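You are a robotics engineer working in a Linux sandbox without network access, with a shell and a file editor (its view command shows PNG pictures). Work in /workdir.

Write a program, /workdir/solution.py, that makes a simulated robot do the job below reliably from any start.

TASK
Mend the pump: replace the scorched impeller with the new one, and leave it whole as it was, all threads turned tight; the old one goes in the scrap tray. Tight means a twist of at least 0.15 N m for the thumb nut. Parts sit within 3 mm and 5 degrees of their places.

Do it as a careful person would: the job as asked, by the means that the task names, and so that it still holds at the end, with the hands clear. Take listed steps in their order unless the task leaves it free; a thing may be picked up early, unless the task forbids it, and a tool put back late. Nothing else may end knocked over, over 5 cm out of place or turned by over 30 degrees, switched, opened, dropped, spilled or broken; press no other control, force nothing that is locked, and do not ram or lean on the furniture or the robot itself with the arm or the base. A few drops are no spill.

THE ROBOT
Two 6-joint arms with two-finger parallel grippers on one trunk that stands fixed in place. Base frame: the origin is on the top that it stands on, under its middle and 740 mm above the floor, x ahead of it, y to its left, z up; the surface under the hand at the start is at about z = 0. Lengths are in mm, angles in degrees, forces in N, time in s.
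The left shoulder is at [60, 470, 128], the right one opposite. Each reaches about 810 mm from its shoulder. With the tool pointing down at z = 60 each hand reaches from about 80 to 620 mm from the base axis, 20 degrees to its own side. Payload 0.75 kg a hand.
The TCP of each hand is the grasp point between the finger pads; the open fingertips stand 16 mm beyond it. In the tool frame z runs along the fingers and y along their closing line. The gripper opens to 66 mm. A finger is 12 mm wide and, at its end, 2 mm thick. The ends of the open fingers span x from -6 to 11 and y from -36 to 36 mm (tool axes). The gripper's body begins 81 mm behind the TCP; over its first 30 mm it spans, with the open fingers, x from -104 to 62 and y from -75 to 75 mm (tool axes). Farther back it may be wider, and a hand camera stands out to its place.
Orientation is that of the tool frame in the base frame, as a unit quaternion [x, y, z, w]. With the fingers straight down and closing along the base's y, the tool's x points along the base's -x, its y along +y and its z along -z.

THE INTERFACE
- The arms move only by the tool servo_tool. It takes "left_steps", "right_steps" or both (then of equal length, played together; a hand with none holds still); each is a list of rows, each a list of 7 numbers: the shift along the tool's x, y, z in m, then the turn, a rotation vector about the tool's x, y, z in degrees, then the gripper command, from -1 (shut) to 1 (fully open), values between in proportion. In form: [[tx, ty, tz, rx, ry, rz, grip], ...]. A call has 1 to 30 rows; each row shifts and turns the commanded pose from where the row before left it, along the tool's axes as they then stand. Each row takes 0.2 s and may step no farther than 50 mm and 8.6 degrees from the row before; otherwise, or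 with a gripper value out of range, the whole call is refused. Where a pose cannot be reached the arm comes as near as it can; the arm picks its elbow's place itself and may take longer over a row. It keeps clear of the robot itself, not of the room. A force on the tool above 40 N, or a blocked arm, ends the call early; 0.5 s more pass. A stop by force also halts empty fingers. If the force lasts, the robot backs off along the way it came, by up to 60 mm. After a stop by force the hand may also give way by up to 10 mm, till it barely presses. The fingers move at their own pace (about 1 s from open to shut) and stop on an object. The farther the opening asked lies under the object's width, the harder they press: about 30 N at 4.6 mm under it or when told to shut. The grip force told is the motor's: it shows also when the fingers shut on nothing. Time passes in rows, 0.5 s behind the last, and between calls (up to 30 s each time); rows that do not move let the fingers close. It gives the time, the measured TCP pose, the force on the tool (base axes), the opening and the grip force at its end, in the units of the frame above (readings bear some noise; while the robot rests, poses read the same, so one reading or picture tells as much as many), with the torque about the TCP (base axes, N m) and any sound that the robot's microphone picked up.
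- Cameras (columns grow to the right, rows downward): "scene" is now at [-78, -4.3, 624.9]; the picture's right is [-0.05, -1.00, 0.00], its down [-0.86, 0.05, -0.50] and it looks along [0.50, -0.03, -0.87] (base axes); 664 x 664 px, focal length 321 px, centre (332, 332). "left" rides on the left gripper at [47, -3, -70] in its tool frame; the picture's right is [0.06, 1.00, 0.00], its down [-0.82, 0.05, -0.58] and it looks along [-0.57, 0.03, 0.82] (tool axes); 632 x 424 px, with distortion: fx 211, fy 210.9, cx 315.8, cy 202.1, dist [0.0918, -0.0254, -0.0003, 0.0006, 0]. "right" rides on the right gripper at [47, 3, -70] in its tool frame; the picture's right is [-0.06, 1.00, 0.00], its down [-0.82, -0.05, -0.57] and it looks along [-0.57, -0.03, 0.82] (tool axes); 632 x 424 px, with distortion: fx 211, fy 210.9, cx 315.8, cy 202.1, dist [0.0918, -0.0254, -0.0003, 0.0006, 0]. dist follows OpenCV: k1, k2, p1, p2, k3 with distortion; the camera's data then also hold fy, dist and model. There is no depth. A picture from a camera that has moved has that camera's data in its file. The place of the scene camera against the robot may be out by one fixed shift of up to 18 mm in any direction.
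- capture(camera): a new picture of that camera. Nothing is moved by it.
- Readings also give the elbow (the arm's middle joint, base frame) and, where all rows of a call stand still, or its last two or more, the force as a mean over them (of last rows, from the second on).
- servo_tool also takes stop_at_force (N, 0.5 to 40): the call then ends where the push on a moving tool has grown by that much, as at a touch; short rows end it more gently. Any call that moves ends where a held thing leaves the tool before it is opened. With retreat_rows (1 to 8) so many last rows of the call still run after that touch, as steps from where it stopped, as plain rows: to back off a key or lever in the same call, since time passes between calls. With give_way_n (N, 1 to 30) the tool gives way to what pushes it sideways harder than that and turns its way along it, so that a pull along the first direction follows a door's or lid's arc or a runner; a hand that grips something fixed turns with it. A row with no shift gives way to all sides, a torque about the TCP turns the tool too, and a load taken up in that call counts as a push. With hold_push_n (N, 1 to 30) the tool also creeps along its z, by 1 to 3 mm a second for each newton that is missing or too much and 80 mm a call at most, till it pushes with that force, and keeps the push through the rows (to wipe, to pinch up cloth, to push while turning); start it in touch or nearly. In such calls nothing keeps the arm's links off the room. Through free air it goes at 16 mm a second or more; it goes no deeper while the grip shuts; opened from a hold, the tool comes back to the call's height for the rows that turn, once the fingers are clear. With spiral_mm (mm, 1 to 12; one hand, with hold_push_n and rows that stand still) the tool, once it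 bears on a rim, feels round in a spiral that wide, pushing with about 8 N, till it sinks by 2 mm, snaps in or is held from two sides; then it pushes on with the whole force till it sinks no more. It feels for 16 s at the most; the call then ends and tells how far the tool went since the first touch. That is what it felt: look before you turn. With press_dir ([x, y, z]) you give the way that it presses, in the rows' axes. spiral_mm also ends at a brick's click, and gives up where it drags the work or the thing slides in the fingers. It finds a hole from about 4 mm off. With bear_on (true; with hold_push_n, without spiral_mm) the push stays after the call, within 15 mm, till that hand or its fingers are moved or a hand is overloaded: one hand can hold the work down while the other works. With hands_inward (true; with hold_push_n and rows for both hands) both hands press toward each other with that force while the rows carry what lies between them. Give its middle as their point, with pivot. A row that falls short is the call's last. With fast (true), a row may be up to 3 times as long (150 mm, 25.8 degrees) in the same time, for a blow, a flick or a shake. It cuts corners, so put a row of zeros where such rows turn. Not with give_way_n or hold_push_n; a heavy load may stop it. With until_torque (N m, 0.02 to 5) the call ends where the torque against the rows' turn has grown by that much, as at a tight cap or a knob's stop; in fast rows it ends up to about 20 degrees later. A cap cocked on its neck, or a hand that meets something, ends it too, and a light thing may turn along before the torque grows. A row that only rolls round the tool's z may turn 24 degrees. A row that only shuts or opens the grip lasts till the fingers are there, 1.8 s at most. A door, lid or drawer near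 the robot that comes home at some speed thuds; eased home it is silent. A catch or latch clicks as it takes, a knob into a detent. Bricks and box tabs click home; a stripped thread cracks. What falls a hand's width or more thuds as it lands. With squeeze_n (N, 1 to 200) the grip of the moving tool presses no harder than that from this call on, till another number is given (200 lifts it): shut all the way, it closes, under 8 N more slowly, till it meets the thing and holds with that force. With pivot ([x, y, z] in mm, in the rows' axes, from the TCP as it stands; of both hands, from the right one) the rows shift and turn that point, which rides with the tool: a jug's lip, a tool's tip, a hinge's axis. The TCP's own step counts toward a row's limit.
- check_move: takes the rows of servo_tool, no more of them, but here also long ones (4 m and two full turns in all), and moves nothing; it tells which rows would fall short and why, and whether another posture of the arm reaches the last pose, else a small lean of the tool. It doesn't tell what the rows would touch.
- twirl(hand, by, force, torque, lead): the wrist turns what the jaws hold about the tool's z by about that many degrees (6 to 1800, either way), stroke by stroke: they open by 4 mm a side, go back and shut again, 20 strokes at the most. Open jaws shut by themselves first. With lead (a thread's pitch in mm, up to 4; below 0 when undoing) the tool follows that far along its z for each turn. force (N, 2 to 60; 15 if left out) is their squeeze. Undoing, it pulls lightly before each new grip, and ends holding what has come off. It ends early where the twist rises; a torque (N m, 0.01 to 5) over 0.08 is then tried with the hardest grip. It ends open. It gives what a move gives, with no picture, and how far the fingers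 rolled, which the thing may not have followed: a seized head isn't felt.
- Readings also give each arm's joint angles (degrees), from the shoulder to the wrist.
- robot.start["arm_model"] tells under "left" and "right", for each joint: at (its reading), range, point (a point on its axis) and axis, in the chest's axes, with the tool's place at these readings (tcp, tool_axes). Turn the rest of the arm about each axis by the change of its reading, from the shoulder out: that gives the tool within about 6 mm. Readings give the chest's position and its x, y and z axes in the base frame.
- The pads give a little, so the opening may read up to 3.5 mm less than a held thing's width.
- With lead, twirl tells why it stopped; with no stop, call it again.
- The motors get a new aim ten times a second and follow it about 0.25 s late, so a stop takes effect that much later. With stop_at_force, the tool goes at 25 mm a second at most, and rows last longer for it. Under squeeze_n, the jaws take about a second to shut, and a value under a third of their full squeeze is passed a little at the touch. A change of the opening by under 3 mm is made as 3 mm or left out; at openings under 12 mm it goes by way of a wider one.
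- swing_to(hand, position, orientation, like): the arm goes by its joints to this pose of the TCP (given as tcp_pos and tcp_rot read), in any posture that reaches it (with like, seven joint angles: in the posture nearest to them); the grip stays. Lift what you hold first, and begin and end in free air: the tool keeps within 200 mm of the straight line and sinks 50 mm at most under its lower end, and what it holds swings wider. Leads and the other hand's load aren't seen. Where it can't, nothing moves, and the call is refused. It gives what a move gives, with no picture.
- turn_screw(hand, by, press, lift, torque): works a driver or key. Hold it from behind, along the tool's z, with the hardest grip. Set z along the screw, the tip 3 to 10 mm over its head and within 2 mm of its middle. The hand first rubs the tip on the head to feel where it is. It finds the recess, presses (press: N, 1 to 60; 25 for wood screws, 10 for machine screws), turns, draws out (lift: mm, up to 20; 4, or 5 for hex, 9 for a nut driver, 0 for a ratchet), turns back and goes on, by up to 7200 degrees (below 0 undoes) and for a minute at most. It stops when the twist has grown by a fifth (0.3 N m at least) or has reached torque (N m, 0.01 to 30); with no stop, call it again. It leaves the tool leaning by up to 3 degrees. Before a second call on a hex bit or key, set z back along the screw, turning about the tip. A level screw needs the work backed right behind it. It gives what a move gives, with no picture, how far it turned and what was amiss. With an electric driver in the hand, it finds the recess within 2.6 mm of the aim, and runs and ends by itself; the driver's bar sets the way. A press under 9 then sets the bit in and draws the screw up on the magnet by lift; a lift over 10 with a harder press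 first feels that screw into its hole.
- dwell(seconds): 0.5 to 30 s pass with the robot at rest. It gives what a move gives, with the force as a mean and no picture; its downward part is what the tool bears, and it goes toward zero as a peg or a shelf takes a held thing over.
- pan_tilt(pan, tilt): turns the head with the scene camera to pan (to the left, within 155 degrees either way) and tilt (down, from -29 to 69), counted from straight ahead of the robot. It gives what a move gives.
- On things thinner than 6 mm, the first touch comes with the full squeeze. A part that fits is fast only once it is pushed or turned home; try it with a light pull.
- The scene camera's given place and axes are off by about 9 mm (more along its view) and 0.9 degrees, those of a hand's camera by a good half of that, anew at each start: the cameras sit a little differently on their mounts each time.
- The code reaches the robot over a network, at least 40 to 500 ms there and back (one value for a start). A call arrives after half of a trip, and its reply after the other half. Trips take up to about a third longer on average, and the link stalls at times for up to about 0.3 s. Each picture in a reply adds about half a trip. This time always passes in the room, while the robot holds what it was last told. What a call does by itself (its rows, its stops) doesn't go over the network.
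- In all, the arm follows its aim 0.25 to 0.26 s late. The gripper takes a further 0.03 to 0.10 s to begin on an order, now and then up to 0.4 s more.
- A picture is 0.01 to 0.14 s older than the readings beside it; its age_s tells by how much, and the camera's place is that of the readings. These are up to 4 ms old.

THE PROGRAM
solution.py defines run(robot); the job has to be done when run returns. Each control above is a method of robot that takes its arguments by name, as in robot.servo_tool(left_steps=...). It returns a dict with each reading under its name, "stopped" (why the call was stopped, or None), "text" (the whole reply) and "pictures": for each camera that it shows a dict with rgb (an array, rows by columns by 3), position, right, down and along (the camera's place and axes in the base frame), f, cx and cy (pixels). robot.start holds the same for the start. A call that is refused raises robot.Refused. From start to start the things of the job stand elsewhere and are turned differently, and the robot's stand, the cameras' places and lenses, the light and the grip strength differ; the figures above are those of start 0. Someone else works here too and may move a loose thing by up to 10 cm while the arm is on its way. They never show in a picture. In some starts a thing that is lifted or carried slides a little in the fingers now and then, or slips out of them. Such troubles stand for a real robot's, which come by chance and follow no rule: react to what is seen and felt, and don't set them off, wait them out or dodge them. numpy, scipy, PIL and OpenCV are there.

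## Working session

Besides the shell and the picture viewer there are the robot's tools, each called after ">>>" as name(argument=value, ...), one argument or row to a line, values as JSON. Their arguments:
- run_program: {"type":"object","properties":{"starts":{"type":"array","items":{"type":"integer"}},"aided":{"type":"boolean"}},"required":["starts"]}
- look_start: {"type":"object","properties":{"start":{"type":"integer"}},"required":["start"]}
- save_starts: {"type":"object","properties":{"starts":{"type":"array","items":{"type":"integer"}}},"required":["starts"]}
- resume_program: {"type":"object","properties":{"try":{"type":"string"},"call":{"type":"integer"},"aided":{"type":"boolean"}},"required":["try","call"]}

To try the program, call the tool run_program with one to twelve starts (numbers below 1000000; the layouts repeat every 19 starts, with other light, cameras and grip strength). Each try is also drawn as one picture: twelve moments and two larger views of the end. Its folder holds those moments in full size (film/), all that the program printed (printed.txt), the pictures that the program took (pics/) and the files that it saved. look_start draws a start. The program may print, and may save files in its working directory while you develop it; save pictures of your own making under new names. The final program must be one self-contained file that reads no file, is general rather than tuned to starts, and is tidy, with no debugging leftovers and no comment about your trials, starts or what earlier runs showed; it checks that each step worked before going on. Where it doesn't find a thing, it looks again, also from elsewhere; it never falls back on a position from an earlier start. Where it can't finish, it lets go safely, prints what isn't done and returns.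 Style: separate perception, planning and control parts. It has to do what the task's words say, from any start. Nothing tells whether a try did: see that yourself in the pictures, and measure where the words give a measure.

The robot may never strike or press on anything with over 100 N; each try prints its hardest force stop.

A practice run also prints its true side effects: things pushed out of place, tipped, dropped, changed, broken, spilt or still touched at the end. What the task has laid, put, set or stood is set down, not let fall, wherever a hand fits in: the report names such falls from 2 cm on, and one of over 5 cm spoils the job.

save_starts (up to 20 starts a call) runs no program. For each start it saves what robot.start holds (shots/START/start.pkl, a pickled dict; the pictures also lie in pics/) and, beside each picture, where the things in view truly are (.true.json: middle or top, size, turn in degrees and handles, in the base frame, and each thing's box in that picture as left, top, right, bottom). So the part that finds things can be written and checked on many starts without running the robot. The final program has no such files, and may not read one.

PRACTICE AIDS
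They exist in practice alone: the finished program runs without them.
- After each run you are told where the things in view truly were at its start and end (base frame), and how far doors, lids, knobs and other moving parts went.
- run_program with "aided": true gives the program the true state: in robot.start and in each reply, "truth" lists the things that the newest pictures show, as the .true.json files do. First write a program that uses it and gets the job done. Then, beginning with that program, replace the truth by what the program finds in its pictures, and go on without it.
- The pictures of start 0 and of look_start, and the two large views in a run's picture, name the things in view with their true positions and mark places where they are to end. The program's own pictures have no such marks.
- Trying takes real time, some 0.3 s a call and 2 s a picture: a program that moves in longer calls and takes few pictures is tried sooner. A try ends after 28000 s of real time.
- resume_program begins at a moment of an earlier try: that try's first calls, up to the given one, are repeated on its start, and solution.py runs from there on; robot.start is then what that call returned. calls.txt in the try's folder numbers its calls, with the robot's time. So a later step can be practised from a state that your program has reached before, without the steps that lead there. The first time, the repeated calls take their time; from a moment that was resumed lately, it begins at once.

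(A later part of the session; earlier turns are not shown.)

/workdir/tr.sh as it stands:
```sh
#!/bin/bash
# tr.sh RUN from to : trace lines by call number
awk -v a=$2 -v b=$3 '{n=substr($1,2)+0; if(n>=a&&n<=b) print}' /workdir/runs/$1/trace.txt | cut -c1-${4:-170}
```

```bash
cd /workdir && ./tr.sh 058_start120 660 760 170 | grep -v "push\|REPLY\|REST\|ENGAGE" | head -120
```

```text
[660 t1256 p172]     pump 0 0.83 111 [-0.11 -0.09  0.04 -0.26  0.12 -0.1 ]
[660 t1256 p172]     track housing 0.81 253 [ 0.28 -0.27 -0.03  0.09 -0.2  -0.19]
[660 t1256 p172] ===== 8 tighten nut 1 p housing [272.0, -133.0, 113.0] y-91.0 t0;  impeller [278.0, -133.0, 98.0] y-1.0 t0; thumb nut [371.0, -141.0, 18.0] y-140.0 t0; t
[660 t1256 p172] PICK_UP
[661 t1259 p172]   roll 1 (0, 32) True twist 0.03 r tip [ 276.12 -120.24  173.84] F[ 0.5 -0.4 -1.8] gap 31.9
[662 t1262 p172]   follow 10 r tip [ 390.93 -223.69   61.4 ] F[-2.1 -1.4  0.7] gap 31.9 err [2.8  2.59 4.37] j [ 36.  14. 101.   0.  62.  59.]
[663 t1262 p173]     track thumb nut 0.93 53 [ 0.04 -0.06 -0.01 -0.31 -0.2   0.01]
[663 t1262 p173]     find thumb nut 0.93 53 [ 369.95 -134.47   10.79   -0.39    0.02   73.04]
[664 t1286 p173]   follow 29 r tip [ 385.99 -134.06   52.33] F[-3.9 -2.9  0. ] gap 31.9 err [ 0.87  0.63 -0.85] j [  37.   41.   64.   20.   95. -138.]
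[665 t1286 p174]     track thumb nut 0.96 73 [ 0.09 -0.25  0.03 -1.26 -0.31  0.05]
[665 t1286 p174]     find thumb nut 0.96 73 [ 371.04 -136.04    6.93   -1.3    -0.12   16.86]
[665 t1286 p174] CLOSE_IN
[666 t1294 p174]   follow 8 r tip [ 373.46 -137.54   22.05] F[ 3.7  2.9 -0.9] gap 31.9 err [ 0.38 -1.3  -4.77] j [  36.   38.   75.   23.   85. -132.]
[669 t1297 p174]   settle 3 [-0.3   0.1  -1.19 -0.01  0.3   0.11] [ 3.8  1.8 -1.3]
[670 t1297 p175]     track thumb nut 0.95 75 [ 0.09  0.22  0.41 -1.23  0.28 -0.01]
[670 t1297 p175]     track thumb nut 0.82 65 [ 0.07 -0.18 -0.01 -0.11  0.02  0.  ]
[671 t1300 p175]   follow 4 r tip [ 366.17 -134.36   16.32] F[4.3 2.9 0. ] gap 31.9 err [ 0.04 -0.03  2.39] j [  37.   37.   78.   24.   82. -133.]
[677 t1306 p175]   settle 6 [ 0.31 -0.36 -0.31 -0.19 -0.01  0.2 ] [ 1.3  0.6 -0.5]
[679 t1307 p176]     track thumb nut 0.93 74 [ 0.48  0.31  0.2  -2.57 -0.29  0.  ]
[679 t1307 p176]     track thumb nut 0.82 66 [-0.08 -0.14 -0.13 -0.16  0.01  0.  ]
[680 t1309 p176]   roll 1 (0, 0) True twist 0.02 r tip [ 366.76 -134.67   13.25] F[1.4 1.  0.2] gap 21.8
[681 t1311 p176]   follow 5 r tip [ 366.26 -135.1    37.8 ] F[-0.1 -0.2 -1.9] gap 21.8 err [-0.34 -0.36 -5.54] j [  36.   36.   76.   24.   86. -132.]
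[682 t1311 p177]     track thumb nut 0.91 49 [-0.01 -1.07  0.34 -0.73 -0.95  0.02]
[682 t1311 p177] PARK
[682 t1311 p177] parking [ 385.74 -224.79   11.  ] 0
[683 t1315 p177]   follow 8 r tip [ 382.79 -221.75   50.57] F[ 3.5  0.9 -1.2] gap 21.8 err [-0.6  -1.15  1.94] j [  21.   16.  108.   36.   62. -115.]
[684 t1315 p178]     track thumb nut 0.89 48 [-0.    0.2  -0.16  0.01 -0.3  -0.  ]
[684 t1315 p178] SET_DOWN
[685 t1317 p178]   follow 5 r tip [ 382.19 -221.41   30.61] F[ 1.2 -0.6  0.5] gap 21.8 err [-1.31 -0.68  1.8 ] j [  21.   18.  109.   38.   59. -117.]
[694 t1327 p178]   roll 1 (0, 32) True twist 0.05 r tip [ 380.92 -220.77   14.31] F[ 0.6 -0.4 -0.3] gap 31.9
[695 t1329 p178]   follow 7 r tip [ 380.67 -219.63   55.6 ] F[ 0.5  0.8 -1.5] gap 31.9 err [-0.31  1.14  0.11] j [  22.   15.  108.   36.   62. -113.]
[696 t1329 p179]     track thumb nut 0.89 64 [-0.03 -0.28  0.01 -1.43  0.2   0.04]
[696 t1329 p179]     find thumb nut 0.89 64 [ 382.54 -224.92    7.77   -0.92    1.34   95.26]
[696 t1329 p179] PICK_UP
[697 t1334 p179]   follow 11 r tip [ 381.52 -223.46   53.12] F[4.  1.8 0.2] gap 31.9 err [-1.06  0.33 -0.63] j [  38.   14.  102.   -1.   62. -142.]
[698 t1334 p180]     track thumb nut 0.89 63 [-0.03  0.   -0.01  0.02  0.15 -0.  ]
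[698 t1334 p180]     find thumb nut 0.89 63 [ 383.17 -217.4    11.03    0.17    0.07  118.08]
[698 t1334 p180] CLOSE_IN
[699 t1338 p180]   follow 6 r tip [ 381.45 -217.33   31.62] F[0.3 0.  2.3] gap 31.9 err [-1.76  0.07  0.59] j [  38.   16.  104.    0.   57. -151.]
[700 t1339 p180]   settle 1 [-0.58 -0.42 -0.43 -0.02 -0.24  0.22] [-1.7 -1.4  0.5]
[701 t1339 p181]     track thumb nut 0.89 63 [-0.58 -0.77 -0.56 -1.56  0.74 -0.  ]
[701 t1339 p181]     track thumb nut 0.86 62 [ 0.36  0.08  0.65 -0.06  0.   -0.  ]
[702 t1341 p181]   follow 4 r tip [ 384.83 -217.55   16.69] F[0.4 0.  0.8] gap 31.9 err [1.67 0.23 0.78] j [  38.   18.  105.   -0.   54. -151.]
[705 t1345 p181]   settle 3 [ 0.48  0.21  0.5   0.02  0.27 -0.16] [0.8 0.4 0.2]
[707 t1346 p182]     track thumb nut 0.77 55 [-0.02 -0.21  0.18 -0.77 -0.04  0.  ]
[707 t1346 p182]     track thumb nut 0.78 56 [ 0.02  0.02  0.03 -0.06 -0.01 -0.  ]
[708 t1348 p182]   roll 1 (0, 0) True twist -0.04 r tip [ 383.66 -217.47   16.61] F[-0.3  0.1 -0.3] gap 21.8
[709 t1350 p182]   follow 5 r tip [ 383.3  -217.93   45.21] F[-0.4  0.  -2.4] gap 23.0 err [-0.38 -0.44 -1.41] j [  38.   15.  103.    0.   59. -151.]
[710 t1350 p183]     track thumb nut 0.19 10 [-0.09  0.16 -0.67  0.1   0.95 -0.  ]
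[710 t1350 p183]     track thumb nut 0.22 11 [-0.74 -0.41  8.25 -3.68  4.16 -0.02]
[710 t1350 p183]     track thumb nut 0.23 13 [-0.61  0.37 -1.36  0.89 -4.79  0.02]
[710 t1350 p183]     track thumb nut 0.21 11 [ 0.2  -0.37  6.09 -1.34 -5.93  4.59]
[710 t1350 p183]     track thumb nut 0.2 10 [ 0.22 -0.86  6.84 -3.45 -1.52  4.09]
[710 t1350 p183]     track thumb nut 0.41 18 [-4.98 -7.55 -1.3  -6.96  0.29  4.88]
[710 t1350 p183]     track thumb nut 0.34 15 [ 2.32  0.78  9.69  2.26  0.11 -1.  ]
[710 t1350 p183]     track thumb nut 0.33 16 [-3.28 -6.35  1.2  -3.23  4.09  0.46]
[710 t1350 p183]     track thumb nut 0.22 11 [-0.74 -0.41  8.25 -3.68  4.16 -0.02]
[710 t1350 p183]     track thumb nut 0.23 13 [-0.82  1.93 -2.57  4.19  4.95  1.12]
[710 t1350 p183]     track thumb nut 0.25 16 [-2.78  0.13  1.75  0.86 -3.79  0.01]
[710 t1350 p183]     track thumb nut 0.28 17 [-3.14 -0.33  5.62 -2.41  8.08 -0.4 ]
[710 t1350 p183]     track thumb nut 0.38 28 [ 8.74 -4.91 -7.37  1.12 -4.58  0.12]
[710 t1350 p183]     track thumb nut 0.37 27 [ 6.09 -5.08 -8.14  2.14 -0.68  3.34]
[710 t1350 p183] PRINT the thumb nut is not made out in the fingers; trying again
[710 t1350 p183] RECOVER
[711 t1351 p183] PRINT the thumb nut slipped out of the fingers
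[711 t1351 p183] PICK_UP
[712 t1354 p183]   roll 1 (0, 32) True twist 0.02 r tip [ 383.83 -217.57   46.53] F[ 0.3 -0.4 -1.1] gap 31.9
[713 t1355 p183]   follow 3 r tip [ 380.43 -217.74   87.61] F[ 0.6 -0.8 -1.3] gap 31.9 err [-2.46  0.08  0.39] j [  38.   11.  100.   -0.   66. -151.]
[714 t1355 p184]     find thumb nut 0.9 82 [ 395.49 -223.22   25.26   58.8    71.98  -53.72]
[715 t1366 p184]   follow 14 r tip [ 400.19 -250.77   56.56] F[ 3.5  0.4 -0.9] gap 31.9 err [-0.91  0.88  0.24] j [  13.   13.  116.   50.   56. -123.]
[716 t1366 p185]     track thumb nut 0.96 70 [ -3.47 -10.31  -7.62  -0.01  -0.04  -1.48]
[716 t1366 p185]     find thumb nut 0.96 70 [ 392.02 -233.51   17.63   59.93   71.26  -54.71]
[716 t1366 p185] CLOSE_IN
[717 t1371 p185]   follow 8 r tip [ 393.05 -245.04   30.96] F[ 3.   0.5 -1.1] gap 31.9 err [-0.87 -0.95  1.99] j [  19.   12.  119.   42.   46. -112.]
[718 t1372 p185]   settle 1 [-0.04 -0.44  1.01  0.3  -0.5  -0.42] [-0.4 -0.2  0.5]
[719 t1372 p186]     track thumb nut 1.0 72 [1.74 2.01 2.39 0.31 0.09 0.15]
[720 t1374 p186]   settle 1 [ 0.1  -0.54  1.3   0.15 -0.27 -0.03] [-2.5  0.   0.4]
[721 t1374 p187]     track thumb nut 0.95 69 [-0.31  0.12 -0.34 -0.04 -0.01 -0.04]
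[722 t1376 p187]   follow 5 r tip [ 394.1  -234.21   17.26] F[ 0.9 -0.2  2. ] gap 31.9 err [-0.5   0.55 -0.37] j [  21.   14.  118.   43.   44. -113.]
[723 t1377 p187]   settle 1 [-0.1   0.15 -0.29  0.14 -0.13 -0.08] [ 1.   0.5 -0.7]
[725 t1378 p188]     track thumb nut 0.88 63 [0.95 0.7  0.89 0.21 0.05 0.08]
[728 t1382 p188]   settle 3 [ 0.31 -0.29 -0.13  0.46 -0.32 -0.29] [ 0.3 -1.  -0.7]
[730 t1383 p189]     track thumb nut 0.89 64 [-0.19 -0.15 -0.13 -0.15 -0.03  0.28]
[731 t1385 p189]   roll 1 (0, 0) True twist 0.04 r tip [ 395.89 -233.87   18.85] F[ 0.9 -0.1 -1. ] gap 21.3
[732 t1387 p189]   follow 5 r tip [ 394.56 -233.5    46.54] F[ 1.2 -0.4 -2.8] gap 21.3 err [-1.27  0.4  -2.3 ] j [  20.   11.  117.   41.   47. -109.]
[733 t1387 p190]     track thumb nut 0.89 40 [ 0.68  0.15  0.09 -0.15 -0.06 -0.92]
[733 t1387 p190] PARK
[733 t1387 p190] parking [ 385.74 -224.79   11.  ] 20
[734 t1395 p190]   follow 27 r tip [ 386.09 -221.04   47.54] F[ 2.9  1.3 -1.6] gap 21.0 err [ 0.37  0.91 -0.33] j [ 19.  10. 123.  58.  44.  69.]
[735 t1395 p191]     track thumb nut 1.0 46 [-0.02  0.16 -0.19  0.34 -0.06  0.02]
[735 t1395 p191] SET_DOWN
[736 t1397 p191]   follow 4 r tip [ 384.5  -220.1    28.41] F[ 0.1 -0.3  0.4] gap 21.0 err [-1.17  1.98  0.34] j [ 19.  12. 124.  61.  42.  65.]
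[746 t1408 p191]   roll 1 (0, 32) True twist -0.01 r tip [ 385.2 -219.2   12. ] F[ 1.   0.5 -1.5] gap 32.2
[747 t1410 p191]   follow 7 r tip [ 385.23 -218.41   54.03] F[ 0.9 -0.2 -3. ] gap 32.2 err [0.01 0.78 0.83] j [ 19.   9. 123.  58.  45.  71.]
[748 t1410 p192]     track thumb nut 1.0 61 [ 0.02  0.04 -0.03  0.2  -0.09 -0.  ]
[748 t1410 p192]     find thumb nut 1.0 61 [ 384.87 -222.61    7.33    0.17    0.29 -169.96]
[748 t1410 p192] PICK_UP
[749 t1415 p192]   follow 10 r tip [ 384.98 -224.22   53.41] F[-0.2  0.3 -2.4] gap 32.2 err [ 0.09 -1.44  0.08] j [ 37.  14. 103.  -0.  60.  77.]
[750 t1415 p193]     track thumb nut 0.96 69 [ 0.07  0.02 -0.07  0.13 -0.22 -0.01]
[750 t1415 p193]     find thumb nut 0.96 69 [ 387.43 -212.63   11.32   -0.26   -0.24  152.26]
[750 t1415 p193] CLOSE_IN
[751 t1418 p193]   follow 7 r tip [ 387.92 -213.77   32.31] F[-2.6 -2.6  0.4] gap 32.2 err [ 0.49 -1.03  0.99] j [ 38.  17. 103.  -0.  57.  71.]
[753 t1421 p193]   settle 2 [ 0.81  0.38  0.88 -0.04 -0.14 -0.17] [-0.5 -1.4  0.4]
[754 t1421 p194]     track thumb nut 0.9 65 [-0.06 -0.2   0.15 -0.13  0.04 -0.  ]
[754 t1421 p194]     track thumb nut 0.89 64 [-0.01  0.02  0.04  0.   -0.01 -0.  ]
[755 t1423 p194]   follow 4 r tip [ 386.77 -214.01   15.53] F[-0.1 -0.1  1.6] gap 32.2 err [-0.51 -1.12 -0.78] j [ 38.  19. 104.  -0.  55.  70.]
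[757 t1425 p194]   settle 2 [-0.13 -0.43 -0.51 -0.1   0.05 -0.05] [ 2.7  2.5 -1.5]
[759 t1426 p195]     track thumb nut 0.94 67 [-0.09  0.15 -0.26 -0.85 -0.35 -0.01]
[759 t1426 p195]     track thumb nut 0.92 65 [-0.22  0.17  0.4  -0.02  0.    0.  ]
[760 t1428 p195]   roll 1 (0, 0) True twist 0.0 r tip [ 387.73 -212.82   16.  ] F[-0.9  0.2 -1.2] gap 21.8
```

```bash
cd /workdir && ls && cat mk.sh && wc -l src/*.py
```

```text
F.pkl
G.pkl
G7.pkl
G9.pkl
X6.pkl
a.txt
arm.py
b.txt
base.py
build.sh
cfg.py
cfg_f.py
cfg_f1.py
cfg_r.py
cl.py
col.pkl
common.py
dev.py
devrun.py
e1.py
e2.py
e3.py
e4.py
e5.py
e6.py
e7.py
ed.py
exp1.py
exp10.py
exp11.py
exp12.py
exp13.py
exp14.py
exp2.py
exp3.py
exp4.py
exp5.py
exp6.py
exp7.py
exp8.py
exp9.py
fit1.py
fit2.py
fit3.py
fit4.py
fit5.py
fit6.py
fit7.py
fit8.py
fit9.py
g1.py
hand.py
inj
ins.pkl
ins.sh
kin.py
logview.py
lv.py
mk.sh
models.py
mont.py
nuts.pkl
o1.txt
o2.txt
ph.sh
pics
plot.py
plot2.py
pm.py
poses6.pkl
prog.py
pv.py
reg1.py
reg2.py
replay.py
replay2.py
runs
shots
solution.py
src
src_021
src_022
src_023
src_026
src_030
src_036
src_044
src_045
src_052
src_057
start0
t1.py
t10.py
t11.py
t12.py
t13.py
t14.py
t15.py
t16.py
t17.py
t18.py
t19.py
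t2.py
t20.py
t21.py
t22.py
t23.py
t24.py
t25.py
t26.py
t27.py
t28.py
t29.py
t3.py
t30.py
t31.py
t32.py
t33.py
t33.txt
t34.py
t35.py
t36.py
t37.py
t38.py
t39.py
t4.py
t40.py
t41.py
t42.py
t43.py
t44.py
t45.py
t46.py
t47.py
t48.py
t49.py
t5.py
t50.py
t51.py
t52.py
t53.py
t6.py
t7.py
t8.py
t9.py
tr.sh
tt.py
v
vis.py
xg.py
xh.py
xinj.py
xp.py
xq.py
xw.py
#!/bin/bash
# mk.sh [extra files]: prog.py is the bare program, solution.py the program plus extras
cat /workdir/src/[1-9]_*.py > /workdir/prog.py
cat /workdir/prog.py "$@" > /workdir/solution.py
  156 src/1_geometry.py
  281 src/2_models.py
  366 src/3_perception.py
  257 src/4_control.py
  375 src/5_planning.py
  716 src/6_job.py
 2151 total
```

```bash
cd /workdir && cat src/5_planning.py
```

```text
# ======================================================================================== planning

FALLEN = 35             # a thing that leans by more has fallen over
STRAIGHT = 20           # a grip that slants by less will do for fitting a thing
HUB_OPENING = 30        # the fingers' gap around an impeller's hub
HUB_SQUEEZE = 10        # N; squeezed hard, fingers may wedge between the vanes
TOUCH = 2.5             # N beyond the arm's friction


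@dataclass(eq=False)
class Thing:
    """A loose thing: on its seat in the pump's frame, or else last seen at pose."""
    part: Part
    seat: np.ndarray = None
    pose: np.ndarray = None


class Block(NamedTuple):
    """An obstacle: a rectangle, widened by a radius, that reaches up to a top."""
    pose: np.ndarray
    top: float
    radius: float = 0
    half: tuple = (0, 0)

    def distances(self, points):
        out = abs(apply(inv(upright(self.pose)), points)[:, :2]) - self.half
        return np.hypot(*np.maximum(out, 0).T) + np.minimum(out.max(1), 0) - self.radius


@dataclass
class World:
    """What is known of the bench."""
    pump: np.ndarray = None
    mat: np.ndarray = None
    mat_half: np.ndarray = None
    clutter: np.ndarray = None      # points of the mat's level that are better kept away from
    snags: list = field(default_factory=list)       # where the fingertips were in grips that failed
    nuts: list = field(default_factory=lambda: [Thing(NUT, seat) for seat in NUT_SEATS])
    housing: Thing = field(default_factory=lambda: Thing(HOUSING, HOUSING_SEAT))
    old: Thing = field(default_factory=lambda: Thing(OLD_IMPELLER, IMPELLER_SEAT))
    new: Thing = field(default_factory=lambda: Thing(NEW_IMPELLER))
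    tray: Thing = field(default_factory=lambda: Thing(TRAY))

    @property
    def things(self):
        return [*self.nuts, self.housing, self.old, self.new, self.tray]

    def pose_of(self, thing):
        return thing.pose if thing.seat is None else self.pump @ thing.seat

    def inset(self, points):
        """How far the points lie inside the mat."""
        return (self.mat_half - abs(apply(inv(self.mat), points)[..., :2])).min(-1)

    def from_clutter(self, points):
        return cKDTree(self.clutter).query(points[..., :2])[0]

    def avoid(self, point):
        self.clutter = np.vstack([self.clutter, point[:2]])

    def pump_shape(self, unsure=None):
        """The motor with all that sits on it; the edges of the unsure thing are left out."""
        shape = Shape().join(MOTOR, at())
        for thing in self.things:
            if thing.seat is not None:
                shape.join(thing.part.shape, thing.seat, edges=thing is not unsure)
        return shape

    def blocks(self, *ignored):
        blocks = [Block(self.pump, 25, half=(55, 70)), Block(self.pump @ at(y=-30), 58, half=(24, 30)),
                  Block(self.pump, 89, 36), *(Block(self.pump @ at(*stud), STUD_TOP, 9) for stud in STUDS)]
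        for thing in self.things:
            pose = self.pose_of(thing)
            if pose is None or thing in ignored:
                continue
            top = apply(pose, thing.part.hull)[:, 2].max()
            if thing.part is HOUSING and tilt_of(pose) < FALLEN:
                blocks += [Block(pose, top, 14), Block(pose, top - 29, 56),
                           Block(pose @ at(x=-50), top - 32, half=(18, 10))]
            elif thing.part is TRAY:
                blocks += [Block(pose @ at(side * x, side * y), top, half=(60 - x, 48 - y))
                           for x, y in ((58, 0), (0, 46)) for side in (1, -1)]
            else:
                blocks.append(Block(thing.part.stood(pose), top, thing.part.radius))
        return blocks

    def landing(self, thing):
        """Where a thing comes down if it falls straight from its pose."""
        place = thing.part.stood(thing.pose)
        tops = [block.top for block in self.blocks(thing) if block.distances(place[None, :3, 3])[0] < 0]
        return at(*place[:2, 3], min(max(tops, default=MAT_Z), place[2, 3]))

    def walls(self):
        """What the hand must keep off: the robot's mast and the leaflet that leans back behind the mat."""
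        return [Block(at(), 2000, 45),
                *(Block(self.mat @ at(x=self.mat_half[0] + 114 + .7 * low), top, half=(100, 900))
                  for low, top in ((0, 60), (60, 120), (120, 2000)))]

    def within_bounds(self, point):
        """Whether a loose thing may lie here: on the mat or near it, but not behind it."""
        return self.inset(point) > -130 and apply(inv(self.mat), point)[0] < self.mat_half[0] + 10

    def may_lie(self, part, pose):
        """Whether a part at this pose is neither sunk into the bench nor into a wall."""
        hull = apply(pose, part.hull)
        return hull[:, 2].min() > -15 and clearance(hull, self.walls()) > -10

    def in_tray(self, thing):
        return thing.pose is not None and self.tray.pose is not None and bool(
            np.all(abs(apply(inv(self.tray.pose) @ thing.pose, thing.part.centre)[:2]) < (42, 30)))


def tool_at(height, yaw):
    """The tool pointing down, with its fingertips at this height."""
    return at(z=height + TIP, yaw=yaw) @ np.diag([-1., 1, -1, 1])


def fingertips(gap):
    return np.array([[PAD[0], side * (gap / 2 + 1), TIP] for side in (1, -1)])


def gripper_points(gap):
    """Points on the outside of the gripper, in the tool's frame."""
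    points = []
    for back in range(0, 97, 8):
        widths = np.clip([-2.5 - .38 * back, PAD[0], 9.5 + .25 * back], -28, 28)
        sides = np.outer((1, -1), (gap / 2, gap / 2 + min(2 + .43 * back, 27))).ravel()
        points += itertools.product(widths, sides, [TIP - back])
    points += itertools.product((-25, 0, 25), np.linspace(-77, 77, 11), [-80])
    points += itertools.product((38, 50, 62), (-10, 10), [-72])
    points += itertools.product(np.linspace(-115, -45, 6), (-30, -10, 10, 30), (-100, -150))
    return np.vstack([points, circle(45, 12) + [0, 0, -200]])


def hand_points(hand):
    points = gripper_points(hand.gap)
    if hand.load:
        points = np.vstack([points, apply(hand.hold, hand.load.part.hull)])
    return points


def clearance(points, blocks):
    return min((np.maximum(block.distances(points), points[:, 2] - block.top).min() for block in blocks),
               default=np.inf)


def lift_needed(points, blocks, margin=18, floor=40):
    lifts = [floor - points[:, 2].min()]
    for block in blocks:
        over = block.distances(points) < margin + 6
        if over.any():
            lifts.append(block.top + margin - points[over, 2].min())
    return max(lifts)


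def plan_way(hand, goal, blocks):
    """Poses that lead to the goal over all blocks, and no higher than that takes."""
    poses, points = [hand.pose, *hand.route(goal)], hand_points(hand)
    lowest = min(hand.pose[2, 3], goal[2, 3])
    heights = np.array([max(lowest, T[2, 3] + lift_needed(apply(T, points), blocks)) for T in poses])
    heights[[0, -1]] = np.maximum(heights[[0, -1]], [hand.pose[2, 3], goal[2, 3]])
    steps = np.arange(len(poses))
    heights = (heights - 22 * abs(steps[:, None] - steps)).max(1)
    way = [raised(T, z - T[2, 3]) for T, z in zip(poses, heights)]
    rise = between(hand.pose, way[0], 12, 7) if heights[0] > hand.pose[2, 3] + 1 else []
    drop = between(way[-1], goal, 12, 7) if heights[-1] > goal[2, 3] + 1 else []
    return rise + way[1:] + drop


def over_mat(tool, gap):
    """How far the hand keeps off the mat, even if it leans a few degrees more than is known."""
    points = gripper_points(gap)
    return (apply(tool, points)[:, 2] - MAT_Z - .13 * (TIP - points[:, 2])).min()


def pick_pose(hand, world, options, points, blocks, lift, extra_costs=None, least_room=-12):
    """Of the tool's poses, the one to take: within reach, as clear of the blocks as may be and with little roll.

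    It has to be within reach when drawn back by lift, too. Gives its index, or None.
    """
    walls, costs = world.walls(), {}
    for i, T in enumerate(options):
        room = min(clearance(apply(backed(T, h), points), blocks + walls) for h in (0, lift))
        if room > least_room and clearance(apply(T, points), walls) > 0 and hand.reaches(T, backed(T, lift)):
            extra = 0 if extra_costs is None else extra_costs[i]
            costs[i] = 30 * max(0, 18 - room) + hand.roll_to(T) / 3 + 3 * max(0, 25 - hand.spare(T)[5]) + extra
    return min(costs, key=costs.get, default=None)


def hover_lift(part):
    """How far over its grip the hand stands to look at a part."""
    return part.height - part.hold + 32


def most_level(pose, grips):
    """Those grips in which the fingers close most nearly on a level line."""
    slopes = np.array([abs((pose @ grip)[2, 1]) for grip in grips])
    return list(itertools.compress(grips, slopes < slopes.min() + .1))


def slanted_grips(part, pose):
    """Grips from all sides, for a part that has fallen over or is hemmed in, with the fingers clear of the mat."""
    lying, grips = part.laid(pose), []
    for handle in part.handles:
        for grip in most_level(pose, handle):
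            rise = max(0, 1.5 - over_mat(lying @ grip, part.opening))
            if rise < 4.5:
                grips.append(inv(lying) @ raised(lying @ grip, rise))
    return grips


def by_hub(part, grip):
    return any(grip is other for other in part.hub)


def opening_for(part, grip):
    return HUB_OPENING if by_hub(part, grip) else part.opening


def snag_cost(world, tips):
    """The risk that the fingertips come down on a peg or a rail or, where they go beside the mat, on its edge."""
    beside = tips[:, 2] < MAT_Z - 3
    return np.where(beside, 60 * (18 + world.inset(tips)), 10 * (18 - world.from_clutter(tips))).clip(0).max()


def grip_room(world, thing, grip):
    return clearance(apply(thing.pose @ grip, gripper_points(thing.part.opening)), world.blocks(thing))


def hovers(hand, part, tool):
    """Whether the hand stands ready to move in to this pose of the tool."""
    return within(offset(backed(hand.pose, -hover_lift(part)), tool), (12, 15, 14, 20))


def grip_cost(hand, world, thing, grip):
    """Grips from straight above are best: across an impeller's vanes, and with the camera over the housing's outlet.

    At a loose thing the risk of snagging counts too, and the grip for which the hand stands ready is favoured.
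    """
    part, hub = thing.part, by_hub(thing.part, grip)
    turn = np.arctan2(-grip[0, 1], grip[1, 1]) * 360 / part.symmetry
    cost = 250 if hub else 4 * skew_of(grip) + part.fuss * (1 - np.cos(turn))
    if thing.seat is not None:
        return cost
    tips = apply(thing.pose @ grip, fingertips(opening_for(part, grip)))
    risk = 0 if hub else snag_cost(world, tips)
    risk += 20 * sum(max(0, 10 - np.linalg.norm(tips - snag, axis=1).min()) for snag in world.snags)
    return cost + risk - 100 * hovers(hand, part, thing.pose @ grip)


def plan_grip(hand, world, thing):
    """The tool's pose in the thing's frame for gripping it, or None. It slants only where it has to."""
    part, pose, loose = thing.part, world.pose_of(thing), thing.seat is None

    def best(grips):
        costs = [grip_cost(hand, world, thing, grip) for grip in grips]
        i = pick_pose(hand, world, [pose @ grip for grip in grips], gripper_points(part.opening),
                      world.blocks(thing) if loose else [], hover_lift(part), costs)
        return None if i is None else grips[i]

    straight = []
    if tilt_of(pose) < FALLEN:
        straight = most_level(pose, [tool_at(part.hold, yaw) for yaw in part.yaws]) + list(part.hub if loose else [])
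    grip = best(straight)
    if loose and (grip is None or grip_room(world, thing, grip) < 4):
        return best(straight + slanted_grips(part, pose))
    return grip


def plan_taking(hands, world, thing):
    """The hand that is to take a loose thing and its grip, or None.

    It is the first of the hands, unless only the other one has a straight grip or room for its fingers.
    """
    options = []
    for handovers, hand in enumerate(hands):
        grip = plan_grip(hand, world, thing)
        if grip is not None:
            cost = handovers + 1.5 * (skew_of(grip) > STRAIGHT) + .3 * max(0, 6 - grip_room(world, thing, grip))
            options.append((cost, hand, grip))
            if cost < 1:
                break
    return min(options, key=lambda option: option[0])[1:] if options else None


def plan_put(hand, world, places, blocks):
    """Of the places for the hand's load, the one to take, or None."""
    tools, points = [T @ inv(hand.hold) for T in places], gripper_points(hand.load.part.opening)
    best = pick_pose(hand, world, tools, points, blocks, 60, least_room=3)
    return None if best is None else places[best]


def plan_discard(hand, world, floor, blocks):
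    """How to put the load on a floor with the tool pointing down, whichever way up it then lies. Or None."""
    part = hand.load.part
    held = tool_at(0, 0) @ hand.hold
    lying = part.laid(shifted(held, -apply(held, part.centre)), 0)
    return plan_put(hand, world, [T @ lying for T in turns_of(floor, 90)], blocks)


def plan_set_down(hand, world, spot, blocks):
    """How to put the load on a spot of the mat: upright, or as nearly so as the hand can turn it. Or None."""
    part, grip = hand.load.part, inv(hand.hold)
    for lean in np.arange(0, max(skew_of(grip), 1), 5):
        leaning = part.laid(make(rot(np.radians(lean) * unit(np.cross([0, 0, 1], grip[:3, 2]) + 1e-9)), 0), 0)
        if skew_of(grip) < FALLEN or over_mat(spot @ leaning @ grip, part.opening) > -1:
            place = plan_put(hand, world, [T @ leaning for T in turns_of(spot, 30)], blocks)
            if place is not None:
                return place
    return None


def giving_way(force, limit=3):
    """The shift that eases a sideways force."""
    return .3 * beyond(force[:2], limit)


def plan_push(part, miss, force, home):
    """The next shift and turn of a load on its way down to a seat, which it misses by this offset.

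    Where it bears on a rim it is kept there lightly and drawn across the middle, till it drops in.
    """
    bears = force[2] > TOUCH
    if miss[2] < part.entry - 5:
        sideways = giving_way(force)
    else:
        sideways = .4 * beyond(force[:2], 5) - (unit(miss[:2]) if bears else .5 * miss[:2])
    if bears and not home:
        down = np.clip(.4 * (2.5 * TOUCH - force[2]), -2, 1.5)
    else:
        down = 1 if -1 < miss[2] - part.entry < 4 and np.hypot(*miss[:2]) > .8 else 3
    return [*sideways, -down], -.3 * beyond(miss[3:], .5)


def turns_of(pose, step):
    return [pose @ at(yaw=yaw) for yaw in range(0, 360, step)]


def ease(hand, poses):
    """How easily the hand gets to the poses of its TCP, pointing down: the least joint reserve."""
    return min(hand.spare(make(tool_at(0, 0)[:3, :3], T[:3, 3]))[:5].min() for T in poses)


def parking_spots(world, thing, hands):
    """Free spots on the mat within easy reach of all these hands, the best first: roomy and near the pump.

    Nuts leave the best spot for the housing free.
    """
    part, blocks = thing.part, world.blocks(thing)
    if part is NUT and world.housing.seat is not None:
        reserved = next(parking_spots(world, world.housing, hands), None)
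        blocks += [] if reserved is None else [Block(reserved, 0, HOUSING.radius)]
    grid = np.mgrid[-world.mat_half[0]:world.mat_half[0]:10, -world.mat_half[1]:world.mat_half[1]:10]
    spots = apply(world.mat, np.pad(grid.reshape(2, -1).T, ((0, 0), (0, 1))))
    if world.tray.pose is not None:
        blocks.append(Block(world.tray.pose, 0, half=(60, 48)))
    for hand in hands:
        spots = spots[np.hypot(*(spots - hand.arm.points[0])[:, :2].T) < hand.arm.span]
    inset = world.inset(spots) - part.radius
    room = np.min([block.distances(spots) for block in blocks], 0) - part.radius
    tidy = world.from_clutter(spots) - part.radius
    from_pump = np.hypot(*(spots - world.pump[:3, 3])[:, :2].T)
    wishes = (inset, 40), (room, 42), (tidy, max(25, 50 - part.radius)), (from_pump, 150)
    cost = from_pump + 20 * sum(np.maximum(0, wanted - value) for value, wanted in wishes)
    given = []
    for margin, reserve in ((0, 20), (0, 10), (-.25 * part.radius, 10)):
        for i in np.argsort(cost):
            spot = at(*spots[i])
            if min(inset[i], room[i] - 10, tidy[i] - 4) < margin or any(apart(spot, other) < 50 for other in given):
                continue
            if all(ease(hand, [raised(spot, part.hold + TIP + h) for h in (0, 70)]) > reserve for hand in hands):
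                given.append(spot)
                yield spot
```

```bash
cd /workdir && sed -n 1,420p src/6_job.py
```

```text
# ========================================================================================= the job

ROUGH, FINE = (1., 1.5, 1.2, 2.), (.55, .8, .8, 1.)
STROKE = 96             # the roll of one stroke on a nut
SNAG = 9                # a pull of so many N is more than a loose part takes
HEAVY = 16              # a little more than this pull lifts the motor
PRESS = 32              # more than any push fit takes
TIGHT = .25             # N m beyond the wrist's friction


class Bench:
    """Finds, takes, carries and puts things, and keeps the world up to date."""

    def __init__(self, robot):
        self.robot, self.world = robot, World()
        self.hands = [Hand(robot, 'left'), Hand(robot, 'right')]
        self.scene_shift = np.zeros(3)

    # ---- getting about

    def travel(self, hand, goal, *ignored):
        hand.follow(plan_way(hand, goal, self.world.blocks(hand.load, *ignored)))

    def rest(self, hand):
        if hand.parked:
            return
        goal = at(270, 390 * hand.outward) @ tool_at(230, 0)
        if self.world.pump is None:
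            hand.move(goal)
        else:
            self.travel(hand, goal)
        hand.parked = True

    def engage(self, hand):
        """Clears the bench for this hand. Before its first work it is calibrated on the pump."""
        for other in self.hands:
            if other is not hand:
                self.rest(other)
        if not hand.calibrated:
            self.calibrate(hand)
            self.hover_over_pump(hand)

    def calibrate(self, hand):
        for roll in (0, 50, -100):
            if roll:
                hand.move(hand.pose @ at(yaw=roll))
            hand.calibrate()
            if hand.calibrated:
                return
        raise Trouble(f'the {hand.side} camera does not make out its fingers')

    def hover_over_pump(self, hand):
        """Looks at the pump from above, or from as near as the hand gets, and corrects the hand by it."""
        top = max(block.top for block in self.world.blocks())
        views = [at(*self.world.pump[:2, 3]) @ at(y=hand.outward * aside) @ tool_at(top + height, yaw)
                 for aside in (0, 60, 120, 180) for height in (45, 25) for yaw in (0, 180, 30, -30)]
        for view in itertools.islice(filter(hand.reaches, views), 0, 8, 2):
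            self.travel(hand, view)
            if self.fix(hand, hand.look(), leeway=70):
                return
        raise PumpLost('the pump is not seen from above')

    # ---- seeing

    def scene(self):
        view = View(self.robot.capture(camera='scene')['pictures']['scene'])
        view.pose = shifted(view.pose, self.scene_shift)
        return view

    def head_turns(self):
        """Scene views, one after the other, each with the head turned elsewhere."""
        yield self.scene()
        for pan, tilt in ((0, 58), (25, 55), (-25, 55), (0, 58)):
            self.robot.pan_tilt(pan=pan, tilt=tilt)
            yield self.scene()

    def survey(self):
        """Finds mat, pump, tray and new impeller, and gives the hand that suits the pump best."""
        world = self.world
        for hand in self.hands:
            self.rest(hand)
        for view in self.head_turns():
            mat = find_mat(view)
            if mat:
                world.mat, world.mat_half = mat
                pump = find_pump(view, world.pump_shape(), lambda point: world.inset(point) > 0)
                if pump.holds(.5, 60):
                    break
        else:
            raise Trouble('the pump is not found')
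        world.pump = at(*pump.pose[:2, 3], 0, yaw_of(pump.pose))
        hand = max(self.hands, key=lambda h: ease(h, [raised(world.pump @ seat, 70) for seat in NUT_SEATS]))
        self.engage(hand)
        world.pump = rightly_turned(hand.look(), world.pump_shape(), world.pump)
        world.pump = shifted(world.pump, -hand.shift * [1, 1, 0])
        hand.shift = hand.shift * [0, 0, 1]
        self.scene_shift = world.pump[:3, 3] - pump.pose[:3, 3]
        view.pose = shifted(view.pose, self.scene_shift)
        world.mat, world.mat_half = find_mat(view)
        for thing in (world.tray, world.new):
            thing.pose = next(iter(self.candidates(view, thing)), None)
        world.clutter = clutter(view)
        return hand

    def relocate_pump(self):
        """Looks for the pump all around its last place."""
        world = self.world
        for hand in self.hands:
            self.rest(hand)
        for view in self.head_turns():
            fit = find_pump_near(view, world.pump_shape(), world.pump)
            if fit.holds(.5, 40):
                top = view.on_level(view.project(apply(fit.pose, MOTOR_CENTRE)), MOTOR_CENTRE[2])[0]
                pump = at(*top[:2], 0, yaw_of(fit.pose))
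                if not within(offset(pump, world.pump), (15, 1, 1, 6)):
                    world.pump = pump
                return
        raise Trouble('the pump is not found')

    def fix(self, hand, view, unsure=None, leeway=0):
        """Corrects the hand's pose, and the view's, by the pump in the view."""
        shape, pump = self.world.pump_shape(unsure), self.world.pump
        fits = [track_pump(view, shape, pump, leeway)]
        if not leeway and not fits[0].holds(.6, 40):
            fits.append(track_pump(view, shape, pump, 30))
        fits = [fit for fit in fits if fit.holds(.5, 30)]
        if fits:
            hand.correct(pump @ inv(best_of(fits).pose) @ hand.pose)
            view.pose = hand.pose @ hand.mount
        return bool(fits)

    def see_pump(self, hand, unsure=None, leeway=0):
        view = self.see_load(hand) if hand.load else hand.look()
        if not self.fix(hand, view, unsure, leeway):
            raise PumpLost('the pump is not seen clearly')
        return view

    def see_load(self, hand):
        """Measures how the load sits in the fingers. Gives the view, with the load masked."""
        view, part = hand.look(), hand.load.part
        fit = track_part(view, part, hand.load_pose, (2, 3, 3, 3))
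        slid = [at(z=depth) for depth in np.arange(0, part.height - part.hold, 5)]
        swung = [at(*PAD) @ pitched(angle) @ at(*-PAD) for angle in range(-60, 61, 12)]
        for moves, good in ((slid, .65), (swung, .55)):
            if not fit.holds(good):
                seeds = [hand.pose @ move @ hand.hold for move in moves]
                fit = best_of([fit, *(track_part(view, part, T, (6, 6, 15, 15), leeway=20) for T in seeds)])
        if not fit.holds(.45):
            raise Askew(hand)
        hand.hold = inv(hand.pose) @ fit.pose
        view.hide(part.shape, fit.pose)
        return view

    def candidates(self, view, thing):
        """Where the view shows the thing's colour and no other known thing is; the likeliest first."""
        world = self.world
        others = [world.pose_of(other) for other in world.things if other is not thing and other.part is thing.part]
        for other in world.things:
            if other.seat is not None:
                view.hide(other.part.shape, world.pose_of(other))
        view.hide(MOTOR, world.pump)
        places = [T for T in colour_places(view, thing.part) if world.within_bounds(T[:3, 3])
                  and all(pose is None or apart(T, pose) > 20 for pose in others)]
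        last = world.pump if thing.pose is None else thing.pose
        return sorted(places, key=lambda T: apart(T, last) - 2 * min(0, world.inset(T[:3, 3])))

    def spot(self, hand, thing):
        """Looks for a loose thing from where the hand is, and notes its pose if it is found."""
        view, part = self.see_load(hand) if hand.load else hand.look(), thing.part
        seen = view.hidden.copy()
        places = self.candidates(view, thing)[:3]
        view.hidden = seen
        if thing.pose is not None and all(apart(place, thing.pose) > 15 for place in places):
            places.append(part.stood(thing.pose))
        tracked = Fit()
        if thing.pose is not None and (tilt_of(thing.pose) > FALLEN or not view.looks_down_on(thing.pose)):
            tracked = track_part(view, part, thing.pose, (6, 6, 8, 8), leeway=30)
        found = (find_part(view, part, place) for place in places if view.looks_down_on(place))
        for fit in itertools.chain(found, [tracked]):
            fit = best_of([fit, tracked])
            if convinces(view, part, fit) and self.world.may_lie(part, fit.pose):
                thing.pose = fit.pose
                return True
        return False

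    def search(self, thing):
        """Finds a thing that is not where it was: by the scene camera, then from above."""
        world = self.world
        for hand in self.hands:
            if not hand.load:
                self.rest(hand)
        last = world.pump if thing.pose is None else thing.pose
        grid = [world.mat @ at(x, y) for x in (-160, -40, 80) for y in range(-300, 301, 150)]
        places = self.candidates(self.scene(), thing)[:3] + sorted([last, *grid], key=lambda T: apart(T, last))
        for place in places:
            hand = next((h for h in self.hands if h.load), None) or max(self.hands, key=lambda h: ease(h, [place]))
            self.engage(hand)
            height = MAT_Z + thing.part.height + 55 + thing.part.radius
            views = [at(*place[:2, 3]) @ tool_at(height, yaw) for yaw in range(0, 360, 45)]
            blocks = world.blocks(hand.load)
            views = [raised(T, max(0, lift_needed(apply(T, hand_points(hand)), blocks))) for T in views]
            best = pick_pose(hand, world, views, hand_points(hand), [], 0)
            if best is not None:
                self.travel(hand, views[best])
                if self.spot(hand, thing):
                    return
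        raise Trouble(f'the {thing.part.name} is not found')

    # ---- taking and putting

    def close_in(self, hand, thing, grip, watch):
        """Brings the open fingers round the thing; watch() looks and updates what is known."""
        part = thing.part
        for back, tolerance in ((min(part.height - part.hold + 6, 30), ROUGH), (0, FINE)):
            def goal():
                return self.world.pose_of(thing) @ backed(grip, back)

            hand.move(goal(), step=4)
            snags = 0
            for left in reversed(range(5)):
                hand.settle(goal(), tolerance)
                snags += hand.blocked
                if hand.blocked or not back:
                    hand.relax()
                watch()
                if within(offset(hand.pose, goal()), 2 * np.array(tolerance)):
                    break
                if snags > 1 or not left:
                    raise Mishap(f'the fingers do not get round the {part.name}')

    @staticmethod
    def shut_on(hand, thing, squeeze=Hand.FULL_SQUEEZE):
        hand.grip(0, squeeze)
        if all(abs(hand.gap - gap) > 3 for gap in thing.part.gaps):
            raise Mishap(f'the fingers shut to {hand.gap} mm on the {thing.part.name}')

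    def carry(self, hand, thing, tool):
        """Notes that the thing is in the fingers, which gripped it at this pose of the tool."""
        hand.load, hand.hold = thing, inv(tool) @ self.world.pose_of(thing)
        thing.seat = thing.pose = None

    def reach_on_pump(self, hand, thing, grip):
        self.engage(hand)
        hand.grip(thing.part.opening)
        self.travel(hand, raised(self.world.pose_of(thing) @ grip, hover_lift(thing.part)))
        self.see_pump(hand, leeway=40)

    def choose_grip(self, thing, preferred):
        hands = sorted(self.hands, key=lambda hand: hand is not preferred)
        for look_first in (thing.pose is None, True):
            if look_first:
                self.search(thing)
            choice = plan_taking(hands, self.world, thing)
            if choice:
                return choice
        raise Trouble(f'the {thing.part.name} is out of reach')

    def pick_up(self, thing, preferred):
        """Takes a loose thing from the bench, with the preferred hand if it can. Gives the hand."""
        world, part = self.world, thing.part
        for _ in range(8):
            hand, grip = self.choose_grip(thing, preferred)
            self.engage(hand)
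            if hand.gap_order != part.opening:
                hand.grip(part.opening)
            self.travel(hand, thing.pose @ backed(grip, hover_lift(part)), thing)
            if not self.spot(hand, thing):
                self.search(thing)
                continue
            grip = plan_grip(hand, world, thing)
            if grip is not None and hovers(hand, part, thing.pose @ grip):
                break
        else:
            raise Mishap(f'the {part.name} does not stay put')

        def watch():
            view = hand.look()
            fit = track_part(view, part, thing.pose, (4, 4, 4, 5), leeway=10)
            if not fit.holds(.4):
                raise Mishap(f'the {part.name} is no longer between the fingers')
            thing.pose = levelled(view, part, fit).pose

        opening = opening_for(part, grip)
        if hand.gap_order != opening:
            hand.grip(opening)
        try:
            self.close_in(hand, thing, grip, watch)
            self.shut_on(hand, thing, HUB_SQUEEZE if by_hub(part, grip) else hand.FULL_SQUEEZE)
        except Mishap:
            world.snags.extend(apply(thing.pose @ grip, fingertips(opening)))
            raise
        self.carry(hand, thing, hand.pose)
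        hand.move(raised(hand.pose, 30), step=6)
        self.see_load(hand)
        return hand

    def fetch(self, thing, hands, any_grip=False):
        """Gets a loose thing into one of these hands, in its usual grip from above unless any grip will do.

        It is put down and taken anew if it has to be turned up, gripped otherwise or handed over.
        """
        for _ in range(8):
            hand = next((h for h in self.hands if h.load is thing), None) or self.pick_up(thing, hands[0])
            usual = skew_of(hand.hold) <= STRAIGHT and abs(hand.gap - thing.part.gaps[0]) < 5
            if hand in hands and (usual or any_grip):
                return hand
            self.park(hand, hand if hand in hands else hands[0])
        raise Trouble(f'the {thing.part.name} cannot be taken by its top')

    @staticmethod
    def lower(hand, limit):
        """Lowers the load till it bears, or else to the limit. Gives whether it bears."""
        free = [hand.force[2]]
        while hand.load_pose[2, 3] > limit and len(free) < 100:
            if hand.push([0, 0, -2.5]) < 1.5 and hand.force[2] > np.median(free) + 3:
                return True
            free.append(min(hand.force[2], np.median(free) + 2))
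        return False

    def set_down(self, hand, place):
        """Lowers the load onto its place, lets go, rises and sees how it lies.

        A load that is put down leaning may swing in the fingers, and is then hardly felt to bear.
        """
        thing, part = hand.load, hand.load.part
        hand.move(raised(place, 12) @ inv(hand.hold), step=5)
        if not self.lower(hand, place[2, 3] - 25) and tilt_of(place) < 10:
            raise Mishap(f'the {part.name} finds nothing to stand on')
        if hand.load_pose[2, 3] > place[2, 3] + 10:
            self.world.avoid(place[:3, 3])
            raise Mishap(f'something lies where the {part.name} is to go')
        thing.pose = hand.load_pose
        hand.release(part.opening)
        hand.move(raised(hand.pose, hover_lift(part)), step=6)
        if not self.spot(hand, thing):
            self.search(thing)

    def park(self, hand, taker=None):
        """Puts the load on a free spot of the mat, for this hand or for another taker."""
        world, thing = self.world, hand.load
        groups = [[hand]] if taker in (None, hand) else [[hand, taker], [taker], [hand]]
        spots = (spot for hands in groups for spot in parking_spots(world, thing, hands))
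        places = (plan_set_down(hand, world, spot, world.blocks(thing)) for spot in spots)
        place = next((T for T in places if T is not None), None)
        if place is None:
            raise Trouble(f'there is no spot to put the {thing.part.name} down')
        self.travel(hand, raised(place, 32) @ inv(hand.hold))
        with contextlib.suppress(Askew):
            self.see_load(hand)
        self.set_down(hand, place)

    def insert(self, hand, seat, depth, force=-np.inf):
        """Lowers the load, guided by pictures, till it is at most depth over its seat and bears with the force."""
        part, goal = hand.load.part, self.world.pump @ seat

        def over(height):
            return raised(goal, height) @ inv(hand.hold)

        self.travel(hand, over(part.entry + 22))
        self.see_pump(hand, leeway=40)
        hand.settle(over(part.entry + 20), FINE, tries=5)
        self.see_pump(hand)
        hand.move(over(part.entry + 9), step=2)
        friction, stalls = [hand.force[2]], 0
        for _ in range(80):
            self.see_pump(hand)
            miss = offset(goal, hand.load_pose)
            if miss[2] > part.entry + 2:
                friction.append(hand.force[2])
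            push, home = hand.force - [0, 0, np.median(friction)], miss[2] < depth
            if home and push[2] > force:
                return
            stalls += not home and push[2] > TOUCH
            if stalls > 24:
                break
            hand.push(*plan_push(part, miss, push, home))
        raise Mishap(f'the {part.name} sticks {miss[2]:.1f} mm over its seat')

    def press_home(self, hand, thing):
        """Presses straight on the middle of the thing, with the shut fingertips, till it is heard to snap on."""
        def snapped():
            return hand.heard.rfind('snap') > hand.heard.rfind('pop')

        part = thing.part
        grip = plan_grip(hand, self.world, thing)
        top = self.world.pose_of(thing) @ raised(grip, part.height - part.hold) @ at(x=-PAD[0])
        hand.grip(0)
        for height in (9, 2.5):
            hand.move(raised(top, height), step=4)
            self.see_pump(hand, unsure=thing)
            hand.settle(raised(top, height), FINE)
        for _ in range(30):
            miss = offset(hand.pose, top)
            if snapped() or miss[2] > 5:
                break
            sideways = giving_way(hand.force, 1) if hand.force[2] > 2 * TOUCH else .7 * miss[:2]
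            hand.push([*sideways, -2.5 if hand.force[2] < PRESS else 0], .5 * miss[3:])
        hand.relax()
        hand.move(raised(top, 12), step=4, free=False)
        hand.grip(part.opening)
        if not snapped():
            raise Mishap(f'the {part.name} does not snap on')

    def draw_off(self, hand, thing, limit):
        """Pulls the gripped thing up, with limit N at most, till it is clear of the studs.

        A pull that nears the motor's weight is ended with a tug, so that the motor stays behind.
        If the thing holds fast it is let go on its seat. Gives whether it came off.
        """
        start, seat = hand.pose, thing.seat
        for _ in range(50):
            way, pull = offset(start, hand.pose), -hand.force[2]
            if not hand.load and way[2] > 4 and pull < SNAG:
                self.carry(hand, thing, start)
            if pull > (SNAG if hand.load else limit) or not hand.load and way[2] > 9:
                break
            if seat[2, 3] + way[2] > STUD_TOP + 5:
                self.see_load(hand)
                return True
            if hand.load:
```

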